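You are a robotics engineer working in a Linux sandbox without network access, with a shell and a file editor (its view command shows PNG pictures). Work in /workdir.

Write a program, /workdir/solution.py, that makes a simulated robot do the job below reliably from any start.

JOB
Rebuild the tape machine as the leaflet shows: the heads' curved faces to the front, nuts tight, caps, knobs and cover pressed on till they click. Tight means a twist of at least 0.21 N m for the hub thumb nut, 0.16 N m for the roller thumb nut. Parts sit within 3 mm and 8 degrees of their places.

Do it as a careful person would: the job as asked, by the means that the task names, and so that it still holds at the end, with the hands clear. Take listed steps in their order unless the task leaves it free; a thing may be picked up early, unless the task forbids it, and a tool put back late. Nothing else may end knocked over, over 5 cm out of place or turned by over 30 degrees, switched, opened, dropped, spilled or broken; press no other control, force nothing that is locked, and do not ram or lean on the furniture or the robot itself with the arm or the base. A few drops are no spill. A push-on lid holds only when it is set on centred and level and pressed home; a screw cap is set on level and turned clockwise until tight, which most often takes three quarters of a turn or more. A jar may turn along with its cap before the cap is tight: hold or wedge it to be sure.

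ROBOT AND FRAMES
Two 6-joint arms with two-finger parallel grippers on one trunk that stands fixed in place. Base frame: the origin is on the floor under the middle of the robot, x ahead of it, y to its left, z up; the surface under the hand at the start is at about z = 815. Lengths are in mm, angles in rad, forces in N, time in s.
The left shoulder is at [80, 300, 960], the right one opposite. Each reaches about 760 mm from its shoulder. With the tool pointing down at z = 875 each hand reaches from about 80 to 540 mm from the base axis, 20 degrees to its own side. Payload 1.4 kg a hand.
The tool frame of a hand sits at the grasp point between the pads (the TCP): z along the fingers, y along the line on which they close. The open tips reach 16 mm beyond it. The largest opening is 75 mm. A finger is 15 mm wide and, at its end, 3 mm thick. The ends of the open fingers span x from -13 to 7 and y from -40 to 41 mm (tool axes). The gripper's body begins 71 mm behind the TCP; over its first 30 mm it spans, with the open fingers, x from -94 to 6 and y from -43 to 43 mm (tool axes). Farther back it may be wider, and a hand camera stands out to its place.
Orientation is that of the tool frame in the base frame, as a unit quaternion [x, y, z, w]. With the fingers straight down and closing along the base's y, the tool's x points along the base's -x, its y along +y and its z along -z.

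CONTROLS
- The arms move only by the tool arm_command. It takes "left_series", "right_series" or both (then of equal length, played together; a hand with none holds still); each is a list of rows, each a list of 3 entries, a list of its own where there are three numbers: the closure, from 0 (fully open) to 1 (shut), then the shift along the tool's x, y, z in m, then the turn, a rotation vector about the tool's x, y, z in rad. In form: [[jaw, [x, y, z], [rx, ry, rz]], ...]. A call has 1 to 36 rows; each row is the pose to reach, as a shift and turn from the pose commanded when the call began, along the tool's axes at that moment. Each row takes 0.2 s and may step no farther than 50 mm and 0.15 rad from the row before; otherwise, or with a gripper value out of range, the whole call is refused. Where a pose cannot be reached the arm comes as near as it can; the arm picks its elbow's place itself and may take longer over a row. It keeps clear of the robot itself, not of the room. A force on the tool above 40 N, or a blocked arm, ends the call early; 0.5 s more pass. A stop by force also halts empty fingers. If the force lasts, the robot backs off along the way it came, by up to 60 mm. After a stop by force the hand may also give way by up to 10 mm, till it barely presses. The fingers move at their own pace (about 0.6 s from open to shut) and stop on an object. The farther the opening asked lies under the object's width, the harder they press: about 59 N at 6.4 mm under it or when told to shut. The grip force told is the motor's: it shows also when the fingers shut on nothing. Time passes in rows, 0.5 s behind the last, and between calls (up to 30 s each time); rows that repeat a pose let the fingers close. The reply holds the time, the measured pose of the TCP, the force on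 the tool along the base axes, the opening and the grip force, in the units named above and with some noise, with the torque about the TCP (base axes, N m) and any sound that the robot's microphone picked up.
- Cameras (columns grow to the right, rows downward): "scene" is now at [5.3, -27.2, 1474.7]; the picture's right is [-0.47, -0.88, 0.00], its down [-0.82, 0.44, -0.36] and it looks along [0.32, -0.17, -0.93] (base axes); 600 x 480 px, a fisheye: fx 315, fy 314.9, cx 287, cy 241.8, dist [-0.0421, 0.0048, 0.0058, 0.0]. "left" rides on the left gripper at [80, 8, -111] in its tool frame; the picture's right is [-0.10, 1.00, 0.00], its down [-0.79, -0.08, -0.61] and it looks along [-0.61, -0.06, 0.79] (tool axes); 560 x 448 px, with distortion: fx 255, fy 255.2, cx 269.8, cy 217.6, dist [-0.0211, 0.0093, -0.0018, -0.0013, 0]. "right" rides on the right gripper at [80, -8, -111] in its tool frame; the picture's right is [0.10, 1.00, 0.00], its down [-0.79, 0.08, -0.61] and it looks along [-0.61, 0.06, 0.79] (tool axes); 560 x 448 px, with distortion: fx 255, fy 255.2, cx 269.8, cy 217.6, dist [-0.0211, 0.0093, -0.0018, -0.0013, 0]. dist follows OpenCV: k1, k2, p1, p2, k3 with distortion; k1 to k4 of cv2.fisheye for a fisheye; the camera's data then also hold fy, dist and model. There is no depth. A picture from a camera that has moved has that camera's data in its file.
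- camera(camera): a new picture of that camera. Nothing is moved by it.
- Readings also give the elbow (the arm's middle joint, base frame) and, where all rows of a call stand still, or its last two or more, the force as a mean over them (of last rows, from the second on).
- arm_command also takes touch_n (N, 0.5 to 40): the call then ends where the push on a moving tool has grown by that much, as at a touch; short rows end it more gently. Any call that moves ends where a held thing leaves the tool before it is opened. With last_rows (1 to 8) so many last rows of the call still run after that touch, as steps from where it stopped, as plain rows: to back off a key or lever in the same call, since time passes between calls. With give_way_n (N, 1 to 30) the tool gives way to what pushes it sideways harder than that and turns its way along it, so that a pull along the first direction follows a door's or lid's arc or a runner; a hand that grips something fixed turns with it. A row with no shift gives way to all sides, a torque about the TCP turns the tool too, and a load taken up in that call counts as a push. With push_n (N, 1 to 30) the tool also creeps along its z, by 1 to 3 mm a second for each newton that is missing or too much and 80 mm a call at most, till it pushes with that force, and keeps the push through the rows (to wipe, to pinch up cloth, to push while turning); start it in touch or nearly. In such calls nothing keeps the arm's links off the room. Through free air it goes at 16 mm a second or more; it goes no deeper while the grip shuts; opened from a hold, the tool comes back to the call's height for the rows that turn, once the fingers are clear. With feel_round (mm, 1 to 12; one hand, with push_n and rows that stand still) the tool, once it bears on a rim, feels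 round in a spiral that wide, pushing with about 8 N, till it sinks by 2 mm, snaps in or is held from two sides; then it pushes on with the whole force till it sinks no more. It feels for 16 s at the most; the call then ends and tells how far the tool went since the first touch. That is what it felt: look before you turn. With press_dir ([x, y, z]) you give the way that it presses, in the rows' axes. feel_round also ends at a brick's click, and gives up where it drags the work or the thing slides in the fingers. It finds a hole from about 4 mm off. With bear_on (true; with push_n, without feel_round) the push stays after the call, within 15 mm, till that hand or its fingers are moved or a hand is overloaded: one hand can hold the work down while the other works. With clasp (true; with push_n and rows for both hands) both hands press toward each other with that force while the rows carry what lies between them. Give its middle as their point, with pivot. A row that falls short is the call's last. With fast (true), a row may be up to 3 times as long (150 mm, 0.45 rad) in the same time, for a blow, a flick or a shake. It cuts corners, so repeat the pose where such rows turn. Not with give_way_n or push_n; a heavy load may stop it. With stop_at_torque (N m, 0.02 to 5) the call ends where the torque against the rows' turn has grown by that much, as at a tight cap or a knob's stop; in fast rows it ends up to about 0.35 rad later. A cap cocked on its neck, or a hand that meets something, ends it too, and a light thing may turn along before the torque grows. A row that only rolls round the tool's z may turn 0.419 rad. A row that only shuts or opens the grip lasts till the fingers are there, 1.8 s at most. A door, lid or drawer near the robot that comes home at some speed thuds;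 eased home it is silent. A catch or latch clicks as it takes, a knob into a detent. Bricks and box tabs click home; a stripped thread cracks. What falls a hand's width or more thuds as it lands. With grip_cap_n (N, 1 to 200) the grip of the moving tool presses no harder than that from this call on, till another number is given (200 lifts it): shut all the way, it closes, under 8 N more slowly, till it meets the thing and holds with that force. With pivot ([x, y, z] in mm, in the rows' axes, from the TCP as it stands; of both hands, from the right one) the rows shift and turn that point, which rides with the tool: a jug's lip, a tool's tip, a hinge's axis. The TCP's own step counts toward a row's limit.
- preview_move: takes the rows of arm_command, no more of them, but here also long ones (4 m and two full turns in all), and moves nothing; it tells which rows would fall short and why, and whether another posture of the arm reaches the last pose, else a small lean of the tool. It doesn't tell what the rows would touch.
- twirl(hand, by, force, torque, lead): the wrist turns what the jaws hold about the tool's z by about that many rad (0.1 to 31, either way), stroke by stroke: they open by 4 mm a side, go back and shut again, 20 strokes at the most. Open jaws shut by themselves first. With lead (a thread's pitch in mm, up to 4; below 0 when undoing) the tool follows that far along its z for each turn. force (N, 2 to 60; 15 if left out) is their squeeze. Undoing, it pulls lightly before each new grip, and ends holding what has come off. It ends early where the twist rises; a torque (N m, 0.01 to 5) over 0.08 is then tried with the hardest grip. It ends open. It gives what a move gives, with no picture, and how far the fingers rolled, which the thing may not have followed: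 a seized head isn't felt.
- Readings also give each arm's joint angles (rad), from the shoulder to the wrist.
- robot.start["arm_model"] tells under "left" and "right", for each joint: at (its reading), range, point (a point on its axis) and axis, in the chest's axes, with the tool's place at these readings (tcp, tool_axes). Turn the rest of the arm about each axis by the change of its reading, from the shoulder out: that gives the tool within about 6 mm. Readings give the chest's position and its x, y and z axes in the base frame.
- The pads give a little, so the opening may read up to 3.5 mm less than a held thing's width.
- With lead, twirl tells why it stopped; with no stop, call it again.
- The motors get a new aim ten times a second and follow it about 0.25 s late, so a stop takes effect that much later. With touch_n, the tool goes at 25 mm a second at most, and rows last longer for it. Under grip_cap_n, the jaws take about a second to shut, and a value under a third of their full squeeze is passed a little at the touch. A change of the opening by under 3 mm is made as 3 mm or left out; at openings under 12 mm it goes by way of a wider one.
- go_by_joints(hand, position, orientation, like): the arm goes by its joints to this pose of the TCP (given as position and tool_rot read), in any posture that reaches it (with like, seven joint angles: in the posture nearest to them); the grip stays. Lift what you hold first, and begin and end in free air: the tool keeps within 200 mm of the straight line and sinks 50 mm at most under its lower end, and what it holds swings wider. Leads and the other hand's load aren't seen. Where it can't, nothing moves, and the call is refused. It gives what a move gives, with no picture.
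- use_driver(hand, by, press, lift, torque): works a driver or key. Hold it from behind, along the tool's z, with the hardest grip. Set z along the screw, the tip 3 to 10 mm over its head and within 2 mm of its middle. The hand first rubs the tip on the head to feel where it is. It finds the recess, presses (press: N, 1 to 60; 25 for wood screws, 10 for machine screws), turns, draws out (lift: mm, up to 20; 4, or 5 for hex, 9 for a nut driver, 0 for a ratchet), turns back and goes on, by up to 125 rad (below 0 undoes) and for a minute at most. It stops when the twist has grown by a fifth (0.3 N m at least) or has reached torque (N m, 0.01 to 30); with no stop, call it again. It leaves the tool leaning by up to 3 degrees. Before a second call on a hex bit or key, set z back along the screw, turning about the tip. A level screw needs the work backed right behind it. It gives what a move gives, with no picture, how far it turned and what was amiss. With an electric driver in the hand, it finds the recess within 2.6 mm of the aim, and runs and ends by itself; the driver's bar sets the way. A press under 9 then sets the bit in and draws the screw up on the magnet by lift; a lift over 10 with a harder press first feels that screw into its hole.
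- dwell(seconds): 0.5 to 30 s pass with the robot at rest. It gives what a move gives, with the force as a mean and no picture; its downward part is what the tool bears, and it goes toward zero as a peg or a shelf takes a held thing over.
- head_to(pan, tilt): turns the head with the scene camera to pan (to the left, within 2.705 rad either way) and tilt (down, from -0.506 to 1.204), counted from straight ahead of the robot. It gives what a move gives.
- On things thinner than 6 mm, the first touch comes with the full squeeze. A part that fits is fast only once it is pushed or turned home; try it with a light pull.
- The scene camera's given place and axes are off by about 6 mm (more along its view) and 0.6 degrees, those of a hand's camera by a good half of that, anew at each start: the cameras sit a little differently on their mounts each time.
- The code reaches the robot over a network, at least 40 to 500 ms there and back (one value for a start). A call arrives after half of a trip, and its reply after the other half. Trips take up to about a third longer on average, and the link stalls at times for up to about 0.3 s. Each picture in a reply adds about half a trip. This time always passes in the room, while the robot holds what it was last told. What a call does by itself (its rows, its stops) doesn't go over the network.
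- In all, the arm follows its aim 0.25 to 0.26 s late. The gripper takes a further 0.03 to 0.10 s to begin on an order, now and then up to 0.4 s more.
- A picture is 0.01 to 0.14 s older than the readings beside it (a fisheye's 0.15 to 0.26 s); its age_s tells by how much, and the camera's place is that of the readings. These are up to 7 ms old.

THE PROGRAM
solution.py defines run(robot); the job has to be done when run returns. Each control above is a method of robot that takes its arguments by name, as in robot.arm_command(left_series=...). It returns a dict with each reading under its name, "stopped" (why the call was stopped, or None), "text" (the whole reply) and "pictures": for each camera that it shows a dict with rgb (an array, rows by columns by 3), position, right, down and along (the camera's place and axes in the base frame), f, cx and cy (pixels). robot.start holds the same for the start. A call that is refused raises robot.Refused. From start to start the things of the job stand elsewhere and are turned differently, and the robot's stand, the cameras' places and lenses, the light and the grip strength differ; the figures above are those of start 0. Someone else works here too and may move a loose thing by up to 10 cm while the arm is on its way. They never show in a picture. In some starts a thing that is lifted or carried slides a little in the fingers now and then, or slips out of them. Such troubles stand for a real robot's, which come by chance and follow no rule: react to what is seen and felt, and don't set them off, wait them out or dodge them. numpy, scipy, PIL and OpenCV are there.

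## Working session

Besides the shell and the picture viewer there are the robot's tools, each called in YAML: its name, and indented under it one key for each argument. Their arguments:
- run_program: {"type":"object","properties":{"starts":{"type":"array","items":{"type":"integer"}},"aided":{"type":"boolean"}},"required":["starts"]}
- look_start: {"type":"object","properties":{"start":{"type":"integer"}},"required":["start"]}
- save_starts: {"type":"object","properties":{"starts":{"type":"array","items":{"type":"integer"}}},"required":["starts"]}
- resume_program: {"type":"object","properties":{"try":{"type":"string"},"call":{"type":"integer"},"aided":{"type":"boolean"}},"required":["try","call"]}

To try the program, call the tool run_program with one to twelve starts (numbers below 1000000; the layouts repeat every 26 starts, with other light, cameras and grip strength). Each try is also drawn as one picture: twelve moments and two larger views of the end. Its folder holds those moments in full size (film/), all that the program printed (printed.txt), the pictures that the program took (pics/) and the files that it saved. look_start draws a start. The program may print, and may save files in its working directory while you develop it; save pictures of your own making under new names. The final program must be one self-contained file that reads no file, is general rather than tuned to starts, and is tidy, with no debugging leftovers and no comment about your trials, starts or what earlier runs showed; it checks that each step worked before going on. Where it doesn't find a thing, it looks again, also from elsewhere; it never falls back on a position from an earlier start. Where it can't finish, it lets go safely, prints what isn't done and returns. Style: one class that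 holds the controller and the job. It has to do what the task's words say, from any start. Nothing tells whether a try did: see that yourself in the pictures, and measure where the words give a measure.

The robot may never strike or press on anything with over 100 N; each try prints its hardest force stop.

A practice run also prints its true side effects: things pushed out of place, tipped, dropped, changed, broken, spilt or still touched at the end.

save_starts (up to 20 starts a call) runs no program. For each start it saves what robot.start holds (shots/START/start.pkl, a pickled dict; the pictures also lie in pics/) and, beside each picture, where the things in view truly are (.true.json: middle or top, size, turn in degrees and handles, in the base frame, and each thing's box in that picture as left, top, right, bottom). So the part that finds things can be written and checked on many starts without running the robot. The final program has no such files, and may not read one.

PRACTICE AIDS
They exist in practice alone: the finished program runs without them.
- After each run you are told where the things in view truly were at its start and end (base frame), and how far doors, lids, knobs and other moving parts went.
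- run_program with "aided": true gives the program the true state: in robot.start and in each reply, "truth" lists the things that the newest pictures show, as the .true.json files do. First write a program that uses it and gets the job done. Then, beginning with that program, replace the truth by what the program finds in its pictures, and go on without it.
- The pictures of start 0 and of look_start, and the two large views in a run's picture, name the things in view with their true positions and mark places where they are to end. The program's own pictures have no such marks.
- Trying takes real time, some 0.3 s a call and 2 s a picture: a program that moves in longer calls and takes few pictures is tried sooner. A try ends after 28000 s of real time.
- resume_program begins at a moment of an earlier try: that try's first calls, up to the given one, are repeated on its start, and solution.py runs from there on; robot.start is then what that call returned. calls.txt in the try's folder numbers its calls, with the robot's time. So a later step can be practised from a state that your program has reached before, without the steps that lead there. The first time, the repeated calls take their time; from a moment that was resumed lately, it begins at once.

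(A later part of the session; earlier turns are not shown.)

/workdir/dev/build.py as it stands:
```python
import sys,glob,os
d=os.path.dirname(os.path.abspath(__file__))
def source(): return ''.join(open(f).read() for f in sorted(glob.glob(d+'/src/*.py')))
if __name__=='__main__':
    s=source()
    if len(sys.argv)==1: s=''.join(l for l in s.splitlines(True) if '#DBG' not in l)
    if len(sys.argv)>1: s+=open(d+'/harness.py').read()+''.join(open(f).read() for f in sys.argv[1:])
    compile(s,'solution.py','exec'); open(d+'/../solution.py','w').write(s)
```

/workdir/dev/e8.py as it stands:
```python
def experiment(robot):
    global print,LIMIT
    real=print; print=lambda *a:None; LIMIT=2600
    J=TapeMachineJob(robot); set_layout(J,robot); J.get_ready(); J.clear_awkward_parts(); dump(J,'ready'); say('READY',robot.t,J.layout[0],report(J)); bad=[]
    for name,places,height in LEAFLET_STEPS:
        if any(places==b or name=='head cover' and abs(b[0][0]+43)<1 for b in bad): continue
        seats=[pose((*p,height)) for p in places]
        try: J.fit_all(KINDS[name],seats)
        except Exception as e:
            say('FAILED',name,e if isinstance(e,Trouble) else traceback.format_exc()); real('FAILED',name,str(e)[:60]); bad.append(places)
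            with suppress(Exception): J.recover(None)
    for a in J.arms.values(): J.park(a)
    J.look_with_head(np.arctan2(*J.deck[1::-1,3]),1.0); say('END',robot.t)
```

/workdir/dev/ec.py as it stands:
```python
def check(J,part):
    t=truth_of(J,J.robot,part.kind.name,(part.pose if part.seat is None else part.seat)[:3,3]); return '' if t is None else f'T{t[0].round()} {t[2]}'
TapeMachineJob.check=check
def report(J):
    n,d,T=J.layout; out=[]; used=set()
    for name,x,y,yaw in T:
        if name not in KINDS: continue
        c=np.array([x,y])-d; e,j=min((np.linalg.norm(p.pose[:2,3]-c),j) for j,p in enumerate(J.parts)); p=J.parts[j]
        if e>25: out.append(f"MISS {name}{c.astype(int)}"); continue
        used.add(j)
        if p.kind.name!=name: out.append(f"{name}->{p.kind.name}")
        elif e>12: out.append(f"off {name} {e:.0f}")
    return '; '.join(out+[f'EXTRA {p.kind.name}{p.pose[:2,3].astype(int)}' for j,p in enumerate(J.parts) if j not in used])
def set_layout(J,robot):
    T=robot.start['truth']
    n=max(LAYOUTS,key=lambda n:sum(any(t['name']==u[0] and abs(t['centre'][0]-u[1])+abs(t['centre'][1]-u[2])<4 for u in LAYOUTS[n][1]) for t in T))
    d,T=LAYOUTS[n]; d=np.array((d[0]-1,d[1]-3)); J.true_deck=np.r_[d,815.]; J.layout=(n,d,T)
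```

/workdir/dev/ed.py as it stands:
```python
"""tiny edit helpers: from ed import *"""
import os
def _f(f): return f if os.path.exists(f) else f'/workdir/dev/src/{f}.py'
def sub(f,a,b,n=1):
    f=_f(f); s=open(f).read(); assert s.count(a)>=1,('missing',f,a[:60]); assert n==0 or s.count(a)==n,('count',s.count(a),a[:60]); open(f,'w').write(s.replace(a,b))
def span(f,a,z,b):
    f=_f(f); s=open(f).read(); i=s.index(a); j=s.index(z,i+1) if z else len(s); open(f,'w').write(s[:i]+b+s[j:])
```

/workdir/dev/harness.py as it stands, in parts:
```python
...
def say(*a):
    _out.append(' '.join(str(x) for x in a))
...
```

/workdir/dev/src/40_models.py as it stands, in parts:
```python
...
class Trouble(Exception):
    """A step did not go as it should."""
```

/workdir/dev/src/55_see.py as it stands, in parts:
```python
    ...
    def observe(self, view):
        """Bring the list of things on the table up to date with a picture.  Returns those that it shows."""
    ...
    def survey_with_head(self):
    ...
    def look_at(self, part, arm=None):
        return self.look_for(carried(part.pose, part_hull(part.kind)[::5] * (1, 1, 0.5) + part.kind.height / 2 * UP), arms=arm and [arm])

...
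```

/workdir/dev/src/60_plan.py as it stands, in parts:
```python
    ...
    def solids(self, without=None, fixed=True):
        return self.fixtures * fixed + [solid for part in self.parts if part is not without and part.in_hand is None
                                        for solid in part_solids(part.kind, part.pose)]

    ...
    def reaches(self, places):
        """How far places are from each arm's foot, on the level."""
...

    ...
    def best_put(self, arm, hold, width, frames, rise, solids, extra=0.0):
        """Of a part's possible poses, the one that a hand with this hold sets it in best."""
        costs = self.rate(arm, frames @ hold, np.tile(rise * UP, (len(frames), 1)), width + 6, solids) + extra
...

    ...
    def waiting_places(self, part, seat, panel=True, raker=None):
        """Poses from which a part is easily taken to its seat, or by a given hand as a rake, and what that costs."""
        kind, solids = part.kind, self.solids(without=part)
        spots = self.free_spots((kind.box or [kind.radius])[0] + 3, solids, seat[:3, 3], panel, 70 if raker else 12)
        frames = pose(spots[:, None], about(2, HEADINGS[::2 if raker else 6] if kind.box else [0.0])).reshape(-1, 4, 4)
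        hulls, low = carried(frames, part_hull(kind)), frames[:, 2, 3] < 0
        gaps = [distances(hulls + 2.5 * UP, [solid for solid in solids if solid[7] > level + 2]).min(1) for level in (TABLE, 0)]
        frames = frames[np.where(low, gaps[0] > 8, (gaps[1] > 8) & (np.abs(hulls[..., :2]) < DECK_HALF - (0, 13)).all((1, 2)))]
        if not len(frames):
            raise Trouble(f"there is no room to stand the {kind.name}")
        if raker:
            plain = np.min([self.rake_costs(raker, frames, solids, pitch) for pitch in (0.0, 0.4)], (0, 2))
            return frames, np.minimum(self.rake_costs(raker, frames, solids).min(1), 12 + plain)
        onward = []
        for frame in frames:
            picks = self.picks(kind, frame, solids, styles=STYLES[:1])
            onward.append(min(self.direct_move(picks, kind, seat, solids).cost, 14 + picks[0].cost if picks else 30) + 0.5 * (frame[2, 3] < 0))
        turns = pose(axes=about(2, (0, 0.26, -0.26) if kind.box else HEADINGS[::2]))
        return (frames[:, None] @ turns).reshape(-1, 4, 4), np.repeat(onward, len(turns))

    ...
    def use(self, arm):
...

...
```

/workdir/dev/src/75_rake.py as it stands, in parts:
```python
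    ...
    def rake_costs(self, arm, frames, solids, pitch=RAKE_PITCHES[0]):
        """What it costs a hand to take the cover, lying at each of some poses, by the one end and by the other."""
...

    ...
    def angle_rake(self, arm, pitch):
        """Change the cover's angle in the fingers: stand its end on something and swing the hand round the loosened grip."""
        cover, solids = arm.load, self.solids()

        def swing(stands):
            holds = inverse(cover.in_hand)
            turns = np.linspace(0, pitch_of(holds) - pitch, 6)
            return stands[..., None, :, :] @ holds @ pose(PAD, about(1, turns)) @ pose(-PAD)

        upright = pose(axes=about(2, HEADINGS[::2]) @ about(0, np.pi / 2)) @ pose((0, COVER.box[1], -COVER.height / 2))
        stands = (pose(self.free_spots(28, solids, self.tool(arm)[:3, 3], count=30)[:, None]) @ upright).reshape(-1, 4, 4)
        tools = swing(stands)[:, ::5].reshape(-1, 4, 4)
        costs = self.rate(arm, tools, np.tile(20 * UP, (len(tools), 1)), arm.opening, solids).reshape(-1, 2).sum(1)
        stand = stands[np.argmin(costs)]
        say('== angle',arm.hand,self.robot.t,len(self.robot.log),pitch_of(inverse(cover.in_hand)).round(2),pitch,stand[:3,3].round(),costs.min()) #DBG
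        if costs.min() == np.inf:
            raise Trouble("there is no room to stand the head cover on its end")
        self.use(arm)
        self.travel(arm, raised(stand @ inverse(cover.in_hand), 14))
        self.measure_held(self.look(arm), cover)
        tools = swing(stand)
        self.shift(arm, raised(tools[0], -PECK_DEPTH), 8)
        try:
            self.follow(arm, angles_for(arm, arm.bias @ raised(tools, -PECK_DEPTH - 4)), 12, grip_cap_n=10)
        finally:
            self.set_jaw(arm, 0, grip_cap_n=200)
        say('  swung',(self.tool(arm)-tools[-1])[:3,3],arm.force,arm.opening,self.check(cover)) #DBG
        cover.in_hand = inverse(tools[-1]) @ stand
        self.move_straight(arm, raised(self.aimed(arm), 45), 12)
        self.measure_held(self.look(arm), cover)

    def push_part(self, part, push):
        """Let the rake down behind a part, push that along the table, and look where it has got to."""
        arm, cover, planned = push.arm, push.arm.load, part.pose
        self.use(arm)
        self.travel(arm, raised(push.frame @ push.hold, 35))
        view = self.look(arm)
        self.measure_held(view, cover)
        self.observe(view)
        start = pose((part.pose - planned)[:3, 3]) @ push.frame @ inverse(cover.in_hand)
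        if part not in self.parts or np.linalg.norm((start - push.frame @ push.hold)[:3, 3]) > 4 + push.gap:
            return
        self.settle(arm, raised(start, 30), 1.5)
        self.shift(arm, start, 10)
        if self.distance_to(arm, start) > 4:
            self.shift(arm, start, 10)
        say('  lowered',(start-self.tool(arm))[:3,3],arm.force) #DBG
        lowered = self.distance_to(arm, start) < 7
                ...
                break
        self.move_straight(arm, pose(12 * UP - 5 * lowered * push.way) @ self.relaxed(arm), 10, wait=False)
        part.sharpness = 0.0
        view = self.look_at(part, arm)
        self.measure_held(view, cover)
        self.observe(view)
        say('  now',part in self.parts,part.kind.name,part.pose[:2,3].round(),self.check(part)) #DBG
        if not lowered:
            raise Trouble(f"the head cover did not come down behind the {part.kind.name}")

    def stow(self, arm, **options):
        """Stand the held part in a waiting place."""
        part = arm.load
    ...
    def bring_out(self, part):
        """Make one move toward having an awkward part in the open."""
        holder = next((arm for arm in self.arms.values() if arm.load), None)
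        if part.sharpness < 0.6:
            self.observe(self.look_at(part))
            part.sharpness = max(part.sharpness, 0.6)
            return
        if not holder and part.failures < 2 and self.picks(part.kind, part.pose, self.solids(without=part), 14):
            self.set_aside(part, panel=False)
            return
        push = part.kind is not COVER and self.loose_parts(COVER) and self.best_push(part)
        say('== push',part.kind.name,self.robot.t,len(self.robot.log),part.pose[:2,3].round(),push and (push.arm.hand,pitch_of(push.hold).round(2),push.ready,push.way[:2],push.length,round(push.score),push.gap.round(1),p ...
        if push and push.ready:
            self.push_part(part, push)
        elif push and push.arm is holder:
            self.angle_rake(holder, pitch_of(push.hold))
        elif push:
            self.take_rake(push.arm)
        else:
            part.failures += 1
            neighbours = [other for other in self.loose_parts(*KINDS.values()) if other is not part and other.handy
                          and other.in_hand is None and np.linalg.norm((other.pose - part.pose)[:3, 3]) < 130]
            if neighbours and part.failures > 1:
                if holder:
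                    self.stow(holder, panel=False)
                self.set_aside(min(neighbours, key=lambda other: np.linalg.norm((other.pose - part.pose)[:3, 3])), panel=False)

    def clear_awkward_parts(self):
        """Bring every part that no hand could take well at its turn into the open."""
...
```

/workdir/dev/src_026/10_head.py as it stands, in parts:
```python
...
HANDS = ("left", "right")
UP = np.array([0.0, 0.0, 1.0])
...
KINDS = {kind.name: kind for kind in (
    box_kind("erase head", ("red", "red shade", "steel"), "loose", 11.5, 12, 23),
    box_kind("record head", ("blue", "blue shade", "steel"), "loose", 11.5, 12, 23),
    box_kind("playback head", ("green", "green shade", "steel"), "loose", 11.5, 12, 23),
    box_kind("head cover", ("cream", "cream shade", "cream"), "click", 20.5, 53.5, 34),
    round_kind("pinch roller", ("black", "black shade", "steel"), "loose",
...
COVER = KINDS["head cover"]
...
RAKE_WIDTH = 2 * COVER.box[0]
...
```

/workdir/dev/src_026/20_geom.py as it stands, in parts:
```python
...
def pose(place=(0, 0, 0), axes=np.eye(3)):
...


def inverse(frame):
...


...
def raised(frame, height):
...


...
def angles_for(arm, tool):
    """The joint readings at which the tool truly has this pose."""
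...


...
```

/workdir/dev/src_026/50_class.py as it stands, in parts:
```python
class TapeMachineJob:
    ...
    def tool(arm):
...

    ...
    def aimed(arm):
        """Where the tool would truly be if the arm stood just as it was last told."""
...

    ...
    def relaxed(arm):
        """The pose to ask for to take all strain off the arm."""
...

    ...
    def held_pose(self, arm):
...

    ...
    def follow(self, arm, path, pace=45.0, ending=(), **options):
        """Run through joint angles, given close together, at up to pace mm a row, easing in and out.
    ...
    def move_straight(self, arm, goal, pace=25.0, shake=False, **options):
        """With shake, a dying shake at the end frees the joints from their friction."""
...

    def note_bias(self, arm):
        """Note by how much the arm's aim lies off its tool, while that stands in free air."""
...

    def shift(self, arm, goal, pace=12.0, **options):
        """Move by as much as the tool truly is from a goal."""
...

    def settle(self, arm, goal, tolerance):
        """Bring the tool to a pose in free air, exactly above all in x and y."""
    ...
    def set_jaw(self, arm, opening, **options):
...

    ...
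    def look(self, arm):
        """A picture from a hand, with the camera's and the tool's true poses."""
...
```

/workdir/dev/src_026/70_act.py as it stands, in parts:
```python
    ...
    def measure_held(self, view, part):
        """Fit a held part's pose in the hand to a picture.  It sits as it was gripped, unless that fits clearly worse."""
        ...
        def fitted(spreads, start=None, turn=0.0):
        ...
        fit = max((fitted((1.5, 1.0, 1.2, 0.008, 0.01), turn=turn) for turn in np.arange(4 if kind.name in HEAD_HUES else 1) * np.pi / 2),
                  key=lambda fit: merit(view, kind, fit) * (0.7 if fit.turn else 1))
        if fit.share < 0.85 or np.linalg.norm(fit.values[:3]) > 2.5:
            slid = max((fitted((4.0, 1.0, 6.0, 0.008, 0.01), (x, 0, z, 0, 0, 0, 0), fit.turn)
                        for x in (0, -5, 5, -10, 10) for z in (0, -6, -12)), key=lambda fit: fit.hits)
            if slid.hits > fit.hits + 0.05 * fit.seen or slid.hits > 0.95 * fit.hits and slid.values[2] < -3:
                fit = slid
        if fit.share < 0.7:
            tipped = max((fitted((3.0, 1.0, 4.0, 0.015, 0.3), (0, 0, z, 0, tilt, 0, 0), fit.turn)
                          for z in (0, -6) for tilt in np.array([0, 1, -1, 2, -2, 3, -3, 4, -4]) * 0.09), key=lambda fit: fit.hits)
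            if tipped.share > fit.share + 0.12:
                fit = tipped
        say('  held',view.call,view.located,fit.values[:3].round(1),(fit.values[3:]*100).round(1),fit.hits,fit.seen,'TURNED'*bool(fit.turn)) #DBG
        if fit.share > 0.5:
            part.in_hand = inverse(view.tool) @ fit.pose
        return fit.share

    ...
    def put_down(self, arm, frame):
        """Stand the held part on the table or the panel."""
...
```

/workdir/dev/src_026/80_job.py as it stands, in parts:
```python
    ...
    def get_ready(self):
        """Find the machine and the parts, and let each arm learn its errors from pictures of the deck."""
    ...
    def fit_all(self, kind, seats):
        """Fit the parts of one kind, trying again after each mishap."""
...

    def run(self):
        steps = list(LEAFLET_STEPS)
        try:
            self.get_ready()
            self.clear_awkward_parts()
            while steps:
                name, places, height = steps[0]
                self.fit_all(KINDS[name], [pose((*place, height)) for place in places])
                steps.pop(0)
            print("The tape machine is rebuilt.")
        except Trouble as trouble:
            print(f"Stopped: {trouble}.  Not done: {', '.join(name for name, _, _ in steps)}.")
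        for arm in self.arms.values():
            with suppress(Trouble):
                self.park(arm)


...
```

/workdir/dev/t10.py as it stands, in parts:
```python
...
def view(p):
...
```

```bash
cd /workdir/dev; cp -r src src_027; cat > p.py <<'E'
from ed import *
span('75_rake','        tools = swing(stand)\n','    def push_part','''        self.shift(arm, raised(stand, -5) @ inverse(cover.in_hand), 6)
        stand[:2, 3] = self.held_pose(arm)[:2, 3]
        tools = swing(stand)
        self.move_straight(arm, raised(self.relaxed(arm), -1.0), 15, wait=False)
        try:
            self.set_jaw(arm, RAKE_WIDTH + 20)
            self.note_bias(arm)
            self.follow(arm, angles_for(arm, arm.bias @ tools), 16)
            self.settle(arm, tools[-1], 2.0)
        finally:
            self.set_jaw(arm, 0)
            cover.in_hand = inverse(self.tool(arm)) @ stand
            cover.in_hand[1, 3] = 0
        say('  swung',(self.tool(arm)-tools[-1])[:3,3],arm.force,arm.opening,self.check(cover)) #DBG
        self.move_straight(arm, raised(self.aimed(arm), 45), 12)
        self.check_rake(self.look(arm))

    def check_rake(self, view):
        if view.arm.opening < 5 or self.measure_held(view, view.arm.load) < 0.5:
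            raise Trouble("the head cover does not sit well in the fingers")

''')
sub('75_rake','stand its end on something and swing the hand round the loosened grip.','stand it on its end, swing the open hand round it and grip again.')
sub('75_rake','np.tile(20 * UP, (len(tools), 1)), arm.opening, solids)','np.tile(20 * UP, (len(tools), 1)), RAKE_WIDTH + 20, solids)')
sub('75_rake','''        self.measure_held(self.look(arm), cover)
        self.shift(arm, raised(stand, -5)''','''        self.check_rake(self.look(arm))
        self.shift(arm, raised(stand, -5)''')
sub('75_rake','''        self.measure_held(view, cover)
        self.observe(view)
        start =''','''        self.check_rake(view)
        self.observe(view)
        start =''')
sub('75_rake','''            raise Trouble(f"the head cover did not come down behind the {part.kind.name}")
''','''            raise Trouble(f"the head cover did not come down behind the {part.kind.name}")
        if np.linalg.norm((part.pose - planned)[:3, 3]) > 25:
            part.failures = 0
''')
sub('75_rake','''        self.use(arm)
        self.put_down(arm, self.best_put(arm, inverse(part.in_hand), arm.width, frames, part.kind.height + 10, self.solids(), onward).frame)
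''','''        put = self.best_put(arm, inverse(part.in_hand), arm.width, frames, part.kind.height + 10, self.solids(), onward)
        if put.cost == np.inf:
            raise Trouble(f"the hand reaches no free place for the {part.kind.name}")
        self.use(arm)
        self.put_down(arm, put.frame)
''')
sub('60_plan','''            return frames, np.minimum(self.rake_costs(raker, frames, solids).min(1), 12 + plain)''',
'''            far = 40 + self.reaches(frames[:, :3, 3])[HANDS.index(raker.hand)] / 10
            return frames, np.min([self.rake_costs(raker, frames, solids).min(1), 12 + plain, far], 0)''')
sub('70_act','''            tipped = max((fitted((3.0, 1.0, 4.0, 0.015, 0.3), (0, 0, z, 0, tilt, 0, 0), fit.turn)
                          for z in (0, -6) for tilt in np.array([0, 1, -1, 2, -2, 3, -3, 4, -4]) * 0.09), key=lambda fit: fit.hits)''',
'''            tilts = sorted(np.arange(-12, 13) * 0.09, key=abs)[:25 if kind is COVER else 9]
            tipped = max((fitted((3.0, 1.0, 4.0, 0.015, 0.3), (0, 0, z, 0, tilt, 0, 0), fit.turn) for z in (0, -6) for tilt in tilts),
                         key=lambda fit: fit.hits)''')
E
python3 p.py; cat src/45_find.py; cat src/30_cam.py | sed -n 60,171p
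```

```text
# ---------------------------------------------------------------------------------------------------- finding things

def part_faces(kind):
    """Spots on a part, as rows of place (3), normal (3), area and the number of their paint."""
    top, side, patch = (list(PAINTS).index(kind.paints[i]) for i in (0, 1, -1))
    half, step = kind.box or (kind.grip / 2,) * 2, max(2.5, kind.radius / 5.5)
    x, y = (np.ravel(a) for a in np.meshgrid(*((np.arange(n) + 0.5) / n * 2 * h - h for h in half for n in [round(2 * h / step)])))
    area, radius, paint = 4 * half[0] * half[1] / len(x), np.hypot(x, y), np.full(len(x), top)
    if kind.box:
        along, head = np.linspace(-0.8, 0.8, 5), kind.name != "head cover"
        rim = np.vstack([vectors(*pair, 0) for s in (1, -1) for pair in ((along, s), (s, along))])
        normals, rim = np.trunc(rim), rim * (*half, 0)
        plain = (rim[:, 0] > -5.5) | (not head)
        rim, normals = rim[plain], normals[plain]
        widths, kept = np.abs(normals[:, :2]) @ half[::-1] * 2 / 5, (x > head_front(y)) | (not head)
        paint[x < -5.5] = patch
    else:
        normals = circle(14)
        rim, widths = normals * half[0], np.full(14, 2 * np.pi * half[0] / 14)
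        kept = (radius < half[0] - 0.5) & (radius > kind.profile[-1, 0])
        if kind.name == "pinch roller":
            paint[radius < 9.3] = patch
    faces = [np.column_stack([vectors(x, y, kind.height), np.tile(UP, (len(x), 1)), np.full(len(x), area), paint])[kept]]
    for share in (0.2, 0.5, 0.8)[kind.fit == "screw":]:
        faces.append(np.column_stack([rim + share * kind.height * UP, normals, widths * kind.height / 3, np.full(len(rim), side)]))
    return np.vstack(faces)


FACES = {name: part_faces(kind) for name, kind in KINDS.items()}


def tones(image):
    """Colours as brightness, redness and greenness."""
    red, green, blue = np.moveaxis(np.log(image + 8), -1, 0)
    return np.stack([(red + green + blue) / 3, red - blue, green - (red + blue) / 2], -1)


def tone_density(tone, paint):
    """How likely tones, taken against the table's, are for a paint: its middle tone and its spread."""
    middle, spread = np.array(paint, np.float32).reshape(2, 3)
    return (1 + (((tone - middle) / spread) ** 2).sum(-1) / 5) ** -4 * (0.073 / spread.prod())


def head_spots():
    """Spots on a head, as rows of place (3), normal (3) and 1 where they are coloured, 0 where they are steel."""
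    across, along, heights = np.array([-9.5, -5, 0, 5, 9.5]), np.array([[-2.0], [3], [8]]), np.array([[5.0], [11], [18]])
    patches = [(vectors(-8, across / 2, 23), UP, 0), (vectors(head_front(across), across, heights), unit(vectors(-1, across / 9, 0)), 0),
               (vectors(along, 0.8 * across, 23), UP, 1), (vectors(11.5, 0.8 * across, heights), (1, 0, 0), 1)]
    patches += [(vectors(along.T, 12 * side, heights), (0, side, 0), 1) for side in (1, -1)]
    return np.vstack([np.concatenate([places, normals + 0 * places, coloured + 0 * places[..., :1]], -1).reshape(-1, 7)
                      for places, normals, coloured in patches])


HEAD_SPOTS = head_spots()


def face_contrast(view, kind, frame):
    """How much more of its colour a head shows on its body than on its steel face, where a pose has these."""
    if kind.name not in HEAD_HUES:
        return 0.3
    places = carried(frame, HEAD_SPOTS[:, :3])
    facing = np.maximum(((HEAD_SPOTS[:, 3:6] @ frame[:3, :3].T) * unit(view.pose[:3, 3] - places)).sum(1) - 0.1, 0) + 1e-6
    hues = tones(sample(view.image, project(view, places))) @ HEAD_HUES[kind.name]
    body, face = facing * HEAD_SPOTS[:, 6], facing * (1 - HEAD_SPOTS[:, 6])
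    return np.clip((np.average(hues, weights=body) - np.average(hues, weights=face)) * min(face.sum() / 0.3, 1), -0.15, 0.3)


def merit(view, kind, fit):
    """How well a fit shows a part."""
    return fit.hits * fit.share * (0.3 + face_contrast(view, kind, fit.pose))


def lines_of_sight(view):
    """The direction in which every other pixel of every other row looks."""
    def direction(slopes):
        size = np.linalg.norm(slopes, axis=-1, keepdims=True) + 1e-9
        return np.concatenate([slopes * np.sin(size) / size, np.cos(size)] if view.fisheye else [slopes, 1 + 0 * size], -1)

    wanted = np.stack(np.meshgrid(*(np.arange(0.5, count, 2) for count in view.image.shape[1::-1])), -1)
    slopes = (wanted - view.centre) / view.focal
    for _ in range(4):
        slopes += (wanted - pixels(view, direction(slopes))) / view.focal
    return unit(direction(slopes)) @ view.pose[:3, :3].T


def read_colours(view, table, solids):
    """Note for each pixel how far it can see, whether it shows bare table or case, and how much it speaks for each paint."""
    def enlarged(layer):
        return cv2.resize(layer.astype(np.float32), view.image.shape[1::-1], interpolation=cv2.INTER_NEAREST)

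    eye, rays = view.pose[:3, 3], lines_of_sight(view)
    to_table = (TABLE - eye[2]) / np.minimum(rays[..., 2], -1e-3)
    blocked = first_hits(eye, rays, solids, 2.0)
    blocked[rays @ view.pose[:3, 2] < 0.45] = 0
    view.depth = enlarged(np.minimum(blocked, 2000)) * (view.hidden == 0)
    ground = eye + rays * to_table[..., None]
    view.solids, margin = [[*solid[:6], TABLE - 50, solid[7]] for solid in solids if solid[6] == TABLE], 6 if view.located else 14
    clear = (to_table < first_hits(eye, rays, view.solids, margin)) & (to_table < blocked)
    view.open = (enlarged(clear & (distances(ground - 20 * UP, [table]) < -10)) > 0) & (view.hidden == 0)
    case = (enlarged(first_hits(eye, rays, view.solids[:1], margin) < np.minimum(to_table, blocked)) > 0) & (view.hidden == 0)
    shaded = enlarged(distances(ground + UP, [solid for solid in solids if solid[4] > 100 and solid[7] > TABLE + 30], 60) < 60)
    tone = tones(cv2.GaussianBlur(view.image, (0, 0), 0.6))
    near = view.open & (enlarged((np.abs(ground[..., :2] - (20, 0)) < (210, 560)).all(-1)) > 0)
    if near.sum() < 2000:
        return False
    tone -= np.median(tone[near], 0)
    for widening in (2.5, 1.5):
        bare = np.exp(-((tone / np.multiply(BARE_TABLE[3:], widening)) ** 2).sum(-1) / 2) * view.open
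        sums = cv2.GaussianBlur(cv2.resize(np.dstack([tone * bare[..., None], bare]), None, None, 0.125, 0.125, cv2.INTER_AREA), (0, 0), 5)
        tone -= cv2.resize(sums[..., :3] / (sums[..., 3:] + 0.02), view.image.shape[1::-1])
    tone[view.image.min(2) > 238] = (0.6, 0.5, -0.035)
    table_only, other = 0.9 * tone_density(tone, BARE_TABLE), 0.1 * tone_density(tone, ANY_PAINT)
    bare = table_only + 0.15 * (np.maximum(shaded, case) * sum(tone_density(tone, paint) for paint in SHADOWS)
                                + case * sum(tone_density(tone, paint) for paint in CASE_PAINTS))
    view.tone, view.known = tone, view.open | case
    view.bare, view.explained = ((density / (density + other) * view.known).astype(np.float32) for density in (bare, table_only))
    view.evidence = [(np.log(0.15 + 0.85 * tone_density(tone, paint) / (bare + other)) * np.where(view.known, 1, 0.25)).astype(np.float32)
                     for paint in PAINTS.values()]
    return True


def likeness(view, kind, frames):
    """For a part at each of the poses: how much the colours speak for it, the area that shows, and its whole area."""
    faces = FACES[kind.name]
    points = carried(frames, faces[:, :3])
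    toward = view.pose[:3, 3] - points
    spots, distance = project(view, points), np.linalg.norm(toward, axis=-1)
    area = np.maximum(((faces[:, 3:6] @ np.swapaxes(frames[:, :3, :3], 1, 2)) * toward).sum(-1), 0) / distance * faces[:, 6]
    shown = area * (sample(view.depth, spots) > distance - 4)
    score = sum((sample(view.evidence[int(paint)], spots[:, faces[:, 7] == paint]) * shown[:, faces[:, 7] == paint]).sum(1)
                for paint in set(faces[:, 7]))
    return score, shown.sum(1), area.sum(1)


def best_match(view, kind, places):
    """The pose near some places at which a part fits the colours best."""
    yaws = np.arange(0, np.pi * (1 if kind.name == "head cover" else 2), np.pi / 6) if kind.box else np.zeros(1)
    frames = pose(places[:, None], about(2, yaws)).reshape(-1, 4, 4)
    step, match = max(3.0, kind.radius / 6), None
    while step > 0.6:
        score, shown, whole = likeness(view, kind, frames)
        score += 150 * np.minimum(distances(carried(frames, part_hull(kind)[::2]), view.solids).min(1) + 3, 0)
        best = np.argmax(score)
        if match and score[best] < match.score + 1:
            step /= 2
        match = Record(kind=kind, pose=frames[best], score=score[best], shown=shown[best], whole=whole[best])
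        turns = np.array([0, 1, -1] if kind.box else [0]) * step / kind.radius
        frames = (match.pose @ pose(NEIGHBOURS[:, None] * step, about(2, turns))).reshape(-1, 4, 4)
    return match


def find_parts(view, places):
    """What stands at any of the places: for each thing, the best match of every kind."""
    eye, found = view.pose[:3, 3], []
    foreign = cv2.GaussianBlur(view.known - view.bare, (0, 0), 1)
    in_view = sample(view.depth, project(view, places + 14 * UP)) > np.linalg.norm(places - eye, axis=-1) - 20
    places = places[in_view & (np.max([sample(foreign, project(view, places + height * UP)) for height in (8, 13)], 0) > 0.4)]
    if not 0 < len(places) < 30000:
        return found
    scores = np.max([likeness(view, kind, pose(places))[0] for kind in KINDS.values() if kind.name != "head cover"], 0)
    for _ in range(40):
        if scores.max() < 40:
            break
        place = places[np.argmax(scores)]
        off = np.linalg.norm(places - place, axis=1)
        matches = [best_match(view, kind, places[off < kind.radius + 4][::1 + int(kind.radius ** 2 / 150)]) for kind in KINDS.values()]
        best = max(matches, key=lambda match: match.score)
        hull = carried(best.pose, part_hull(best.kind))
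        covered, around = (outlines(view, [hull], margin) for margin in (2, int(6 + 12 * view.focal[0] / np.linalg.norm(place - eye))))
        around = (around > covered) & view.known
        if (best.score > 0.6 * best.shown and best.shown > 0.2 * best.whole and view.known[covered > 0].mean() > 0.3
                and view.bare[around].sum() > 0.4 * around.sum()):
            found.append(matches)
            view.explained = np.maximum(view.explained, covered)
            for layer in view.evidence:
                layer[covered > 0] = np.minimum(layer[covered > 0], 0)
        scores[(off < 8) | (sample(covered, project(view, places + 10 * UP)) > 0)] = 0
    return found


def leaflet_solids(frame):
    """The leaflet leans back on its stand; the frame lies in the middle of its front edge."""
    return [block(*(frame[:2, 3] + frame[:2, 0] * (96 + 12 * step)), 96 - 12 * step, 210, TABLE, TABLE + 53 * (step + 1), heading_of(frame))
            for step in range(5)]


def find_furnishings(views, shelf):
    """The table's top, which may run on under the robot's shelf, and as solids the leaflet and the other large things on it."""
    def foreignness(points):
        """1 where the pictures show no bare table, -1 where they do, 0 where they can't tell."""
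        return np.mean([sample(view.open * (1 - 2 * view.explained), project(view, points)) for view in views], 0)

    grid = plan_grid((-500, -1000), (900, 1000), 5, TABLE)
    shown = foreignness(grid)
    count, labels, sizes, _ = cv2.connectedComponentsWithStats(cv2.erode((shown < -0.2).astype(np.uint8), np.ones((5, 5))))
    near = [label for label in range(1, count) if sizes[label, 4] > 200 and np.abs(grid[labels == label][:, :2]).max(1).min() < 300]
    top = grid[np.isin(labels, near)]
    top = np.vstack([top, top[distances(top * (1, 1, 0), [shelf], 60) < 50] - (40, 0, 0)])
    centre, size, turn = cv2.minAreaRect(top[:, :2].astype(np.float32))
    table = block(*centre, size[0] / 2 + 10, size[1] / 2 + 10, TABLE - 100, TABLE, np.radians(turn))

    along = np.linspace(-200, 200, 21)
    rises = np.linspace(5, 60, 8)
    inner = np.vstack([vectors(2, along, 5)] + [vectors(rises * 0.45, side * 203, rises) for side in (1, -1)])
    outer = np.vstack([vectors(-8, along, 0)] + [vectors(rises * 0.45, side * 222, rises) for side in (1, -1)])
    frames = pose(plan_grid((130, -450), (480, 450), 10, TABLE).reshape(-1, 1, 3), about(2, np.arange(-0.5, 0.51, 0.05))).reshape(-1, 4, 4)
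    for step in (5, 3, 2, 1, 0):
        scores = np.concatenate([(foreignness(carried(some, inner)) - foreignness(carried(some, outer))).mean(1)
                                 for some in np.array_split(frames, 1 + len(frames) // 5000)])
        leaflet = frames[np.argmax(scores)]
        frames = (leaflet @ pose(NEIGHBOURS[:, None] * step, about(2, np.array([0, 1, -1]) * step / 250))).reshape(-1, 4, 4)
    solids = leaflet_solids(leaflet) if scores.max() > 0.4 else []

    covered = (shown > 0) & (distances(grid - 20 * UP, [table], 1) < -5)
    for view in views:
        covered &= unblocked(grid, view.pose[:3, 3], solids, 10)
    thickness = 5 * cv2.distanceTransform(cv2.morphologyEx(covered.astype(np.uint8), cv2.MORPH_CLOSE, np.ones((3, 3))), cv2.DIST_L2, 5)
    while thickness.max() > 48:
        middle = grid.reshape(-1, 3)[np.argmax(thickness)]
        ring = circle(40)
        middles = middle + plan_grid((-40, -40), (41, 41), 3, 0).reshape(-1, 1, 3)
        contrast = foreignness(middles + ring * (SPOOL_RADIUS - 5) + 12 * UP) - foreignness(middles + ring * (SPOOL_RADIUS + 9) + 6 * UP)
        middle, radius = middles[np.argmax(contrast.mean(1)), 0], max(thickness.max(), SPOOL_RADIUS) + 8
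        solids.append(cylinder(*middle[:2], radius, TABLE, TABLE + 18))
        thickness[np.linalg.norm(grid - middle, axis=-1) < radius + 20] = 0
    return table, solids
    return np.column_stack(columns + [np.full(len(places), line)])


def straight_edge(first, last, count, outward, colour=(0, 0, 0)):
    first, last = np.array(first, float), np.array(last, float)
    return edge_samples(first + np.outer((np.arange(count) + 0.5) / count, last - first), unit(last - first),
                        outward, colour)


def deck_edges(eye):
    """The edges of the deck that are seen from a place, sampled the more closely the nearer they are."""
    red, blue, grey, cool = (1, 0, 0), (0, 0, 1), np.array([0.3, 0.5, 0.2]), (-1, 0, 1)
    edges = [straight_edge((124.3, -182, 0), (124.3, 182, 0), 180, (-1, 0, 0), red),
             straight_edge((-124.7, -182, 0), (-124.7, 182, 0), 180, (1, 0, 0), red)]
    blocks = [(-40.1, 0, 16.93, 49.94, 0, 3.56, blue)]
    for side in (1, -1):
        blocks += [(59.9, side * 29.94, 17.24, 27.27, 0, 3.69, grey), (59.96, side * 29.94, 15.15, 25.2, 2.71, 2.71, -grey)]
        for y, near, far, count, sense, colour in ((187.52, 0, 1.44, 120, -1, blue), (199.64, 1.44, TABLE + 5, 60, 1, cool)):
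            z = near if side * eye[1] < y else far
            edges.append(straight_edge((-120, side * y, z), (120, side * y, z), count, (0, side * sense, 0), colour))
        ring = circle(120)
        edges.append(edge_samples(ring * 35.83 + (55, side * 115, 0), np.cross(ring, UP), ring, grey, 1))
    for x, y, deep, wide, foot, top, colour in blocks:
        for side in (1, -1):
            z = foot if side * (eye[0] - x) > deep else top
            edges.append(straight_edge((x + side * deep, y - wide + 2.5, z), (x + side * deep, y + wide - 2.5, z),
                                       int(wide / 0.8), (side, 0, 0), colour))
            z = foot if side * (eye[1] - y) > wide else top
            edges.append(straight_edge((x - deep + 2.5, y + side * wide, z), (x + deep - 2.5, y + side * wide, z),
                                       int(deep / 0.7), (0, side, 0), colour))
    edges = np.vstack(edges)
    return edges[np.arange(len(edges)) % np.clip(np.round(np.linalg.norm(edges[:, :3] - eye, axis=1) / 75), 1, 3) == 0]


def edges_in_picture(view, edges, frame):
    """The samples' pixels and outward normals, for edges given in a frame."""
    spots, ahead, outside = (project(view, carried(frame, edges[:, :3] + step))
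                             for step in (0, 0.3 * edges[:, 3:6], 0.3 * edges[:, 6:9]))
    normals = unit(ahead - spots)[:, ::-1] * (-1, 1)
    return spots, normals * np.where(((outside - spots) * normals).sum(1) < 0, -1, 1)[:, None]


def seek_edges(view, edges, spots, normals, reach):
    """Along each normal: how far off the edge lies, in pixels, and how strong it is."""
    steps = np.arange(-reach - 3, reach + 3.01, 0.5)
    lines = spots[:, None] + steps[:, None] * normals[:, None]
    across = (normals[:, ::-1] * (-1, 1))[:, None]
    profile = sum(sample(view.image, lines + k * across) for k in (-1, 0, 1)) / 3
    level = gaussian_filter1d(profile.mean(2), 5, axis=1) + 15
    slope = gaussian_filter1d(profile, 1.4, axis=1, order=1) * 6
    colour = edges[:, None, 9:12]
    response = np.where(colour.any(2), (slope * colour).sum(2), np.sqrt((slope ** 2).mean(2)))
    groove = gaussian_filter1d((profile * colour).sum(2), 1.6, axis=1, order=2) * 60
    response, steps = (np.where(edges[:, 12:] > 0, groove, response) / level)[:, 5:-5], steps[6:-6]
    before, here, after = response[:, :-2], response[:, 1:-1], response[:, 2:]
    peak = (here >= before) & (here > after)
    best = np.argmax(np.where(peak, np.minimum(here, 0.5) * np.exp(-(steps / reach) ** 2), -1), 1)
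    before, here, after, peak = (a[np.arange(len(best)), best] for a in (before, here, after, peak))
    return steps[best] + 0.25 * np.clip((before - after) / np.minimum(before - 2 * here + after, -1e-6), -1, 1), here * peak


def fit_edges(view, edges_for, frame_for, spread, start=None, hidden=None, reaches=(8, 5, 3, 2)):
    """Fit parameters, expected at 0 with a covariance of spread, so that a body's edges lie on those in the picture.

    frame_for gives the body's pose for parameters; edges_for gives its edges for the camera's place in its frame.
    """
    prior = np.linalg.inv(spread)
    values = np.zeros(len(prior)) if start is None else np.array(start, float)
    nudges = np.sqrt(np.diag(spread)) * 1e-3
    fit = Record(values=values, spread=spread, hits=0, seen=0, share=0.0, information=0 * prior)
    for reach in reaches:
        frame = frame_for(values)
        edges = edges_for((inverse(frame) @ view.pose)[:3, 3])
        edges = edges[in_sight(view, carried(frame, edges[:, :3]), hidden)]
        if len(edges) < 8:
            return fit
        spots, normals = edges_in_picture(view, edges, frame)
        offsets, strengths = seek_edges(view, edges, spots, normals, reach)
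        found = spots + offsets[:, None] * normals
        for _ in range(4):
            trials = values + np.vstack([0 * nudges, np.diag(nudges)])
            misses = ((found - project(view, carried(frame_for(trials), edges[:, :3]))) * normals).sum(-1)
            slopes = (misses[0] - misses[1:]) / nudges[:, None]
            weights = (strengths > 0.1) / (1 + (misses[0] / max(0.6, reach / 2 - 0.5)) ** 2) ** 2 / 0.6 ** 2
            information = (slopes * weights) @ slopes.T
            values = values + np.linalg.solve(information + prior, slopes @ (weights * misses[0]) - prior @ values)
    hits = int(((np.abs(misses[0]) < 1) & (strengths > 0.1)).sum())
    return Record(values=values, spread=np.linalg.inv(information + prior), hits=hits, seen=len(edges),
                  share=hits / len(edges), information=information)


def search_edges(view, edges, frame_for, spread):
    """A first guess for fit_edges when the body may be far from where it is expected."""
    edges = edges[(edges[:, 12] == 0) & in_sight(view, carried(frame_for(np.zeros(len(spread))), edges[:, :3]), 0 * view.hidden)]
    best = np.zeros((1, len(spread)))
    if len(edges) < 8:
        return best[0]
    edges = edges[::1 + len(edges) // 200]
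    normals = edges_in_picture(view, edges, frame_for(best[0]))[1]
    random = np.random.default_rng(0)
    for blur, scale, count, kept in ((4, 1.1, 4000, 30), (3, 0.4, 2500, 15), (2, 0.2, 1500, 5), (1.3, 0.08, 800, 1)):
        image = cv2.GaussianBlur(view.image, (0, 0), blur)
        gain = (view.hidden == 0)[..., None] * blur * 0.3 / (image.mean(2, keepdims=True) + 15)
        trials = best[random.integers(len(best), size=count)]
        trials = trials + scale * random.normal(size=trials.shape) @ np.linalg.cholesky(spread).T
        spots = project(view, carried(frame_for(trials), edges[:, :3]))
        right, down = ((sample((cv2.Sobel(image, -1, *order) * gain).astype(np.float32), spots) * edges[:, 9:12]).sum(2)
                       for order in ((1, 0), (0, 1)))
        match = right * normals[:, 0] + down * normals[:, 1] - 1.5 * np.abs(right * normals[:, 1] - down * normals[:, 0])
        best = trials[np.argsort(-np.clip(match, 0, 0.6).sum(1))[:kept]]
    return best[0]
```

```bash
cd /workdir/dev; cat > p.py <<'E'
from ed import *
sub('80_job','''            self.observe(self.look_at(part))
            raise Trouble(f"no hand can take hold of the {kind.name}")
''','''            self.observe(self.look_at(part))
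            if part.seat is None:
                part.handy = False
                self.clear_awkward_parts()
            raise Trouble(f"no hand could take hold of the {kind.name}")
''')
sub('80_job','''            self.get_ready()
            self.clear_awkward_parts()
            while steps:
                name, places, height = steps[0]
                self.fit_all(KINDS[name], [pose((*place, height)) for place in places])
                steps.pop(0)
''','''            self.get_ready()
            self.clear_awkward_parts()
            while steps:
                self.do_step(*steps[0])
                steps.pop(0)
''')
sub('80_job','''    def run(self):''','''    def do_step(self, name, places, height):
        """One step of the leaflet.  Before the cover is given up as a rake, all that is left is looked over once more."""
        if KINDS[name] is COVER:
            self.survey_with_head()
            self.clear_awkward_parts()
        self.fit_all(KINDS[name], [pose((*place, height)) for place in places])

    def run(self):''')
sub('e8.py','''        seats=[pose((*p,height)) for p in places]
        try: J.fit_all(KINDS[name],seats)''','''        try: J.do_step(name,places,height)''')
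E
python3 p.py && python3 build.py aid.py ec.py e8.py && echo ok
```

```text
ok
```

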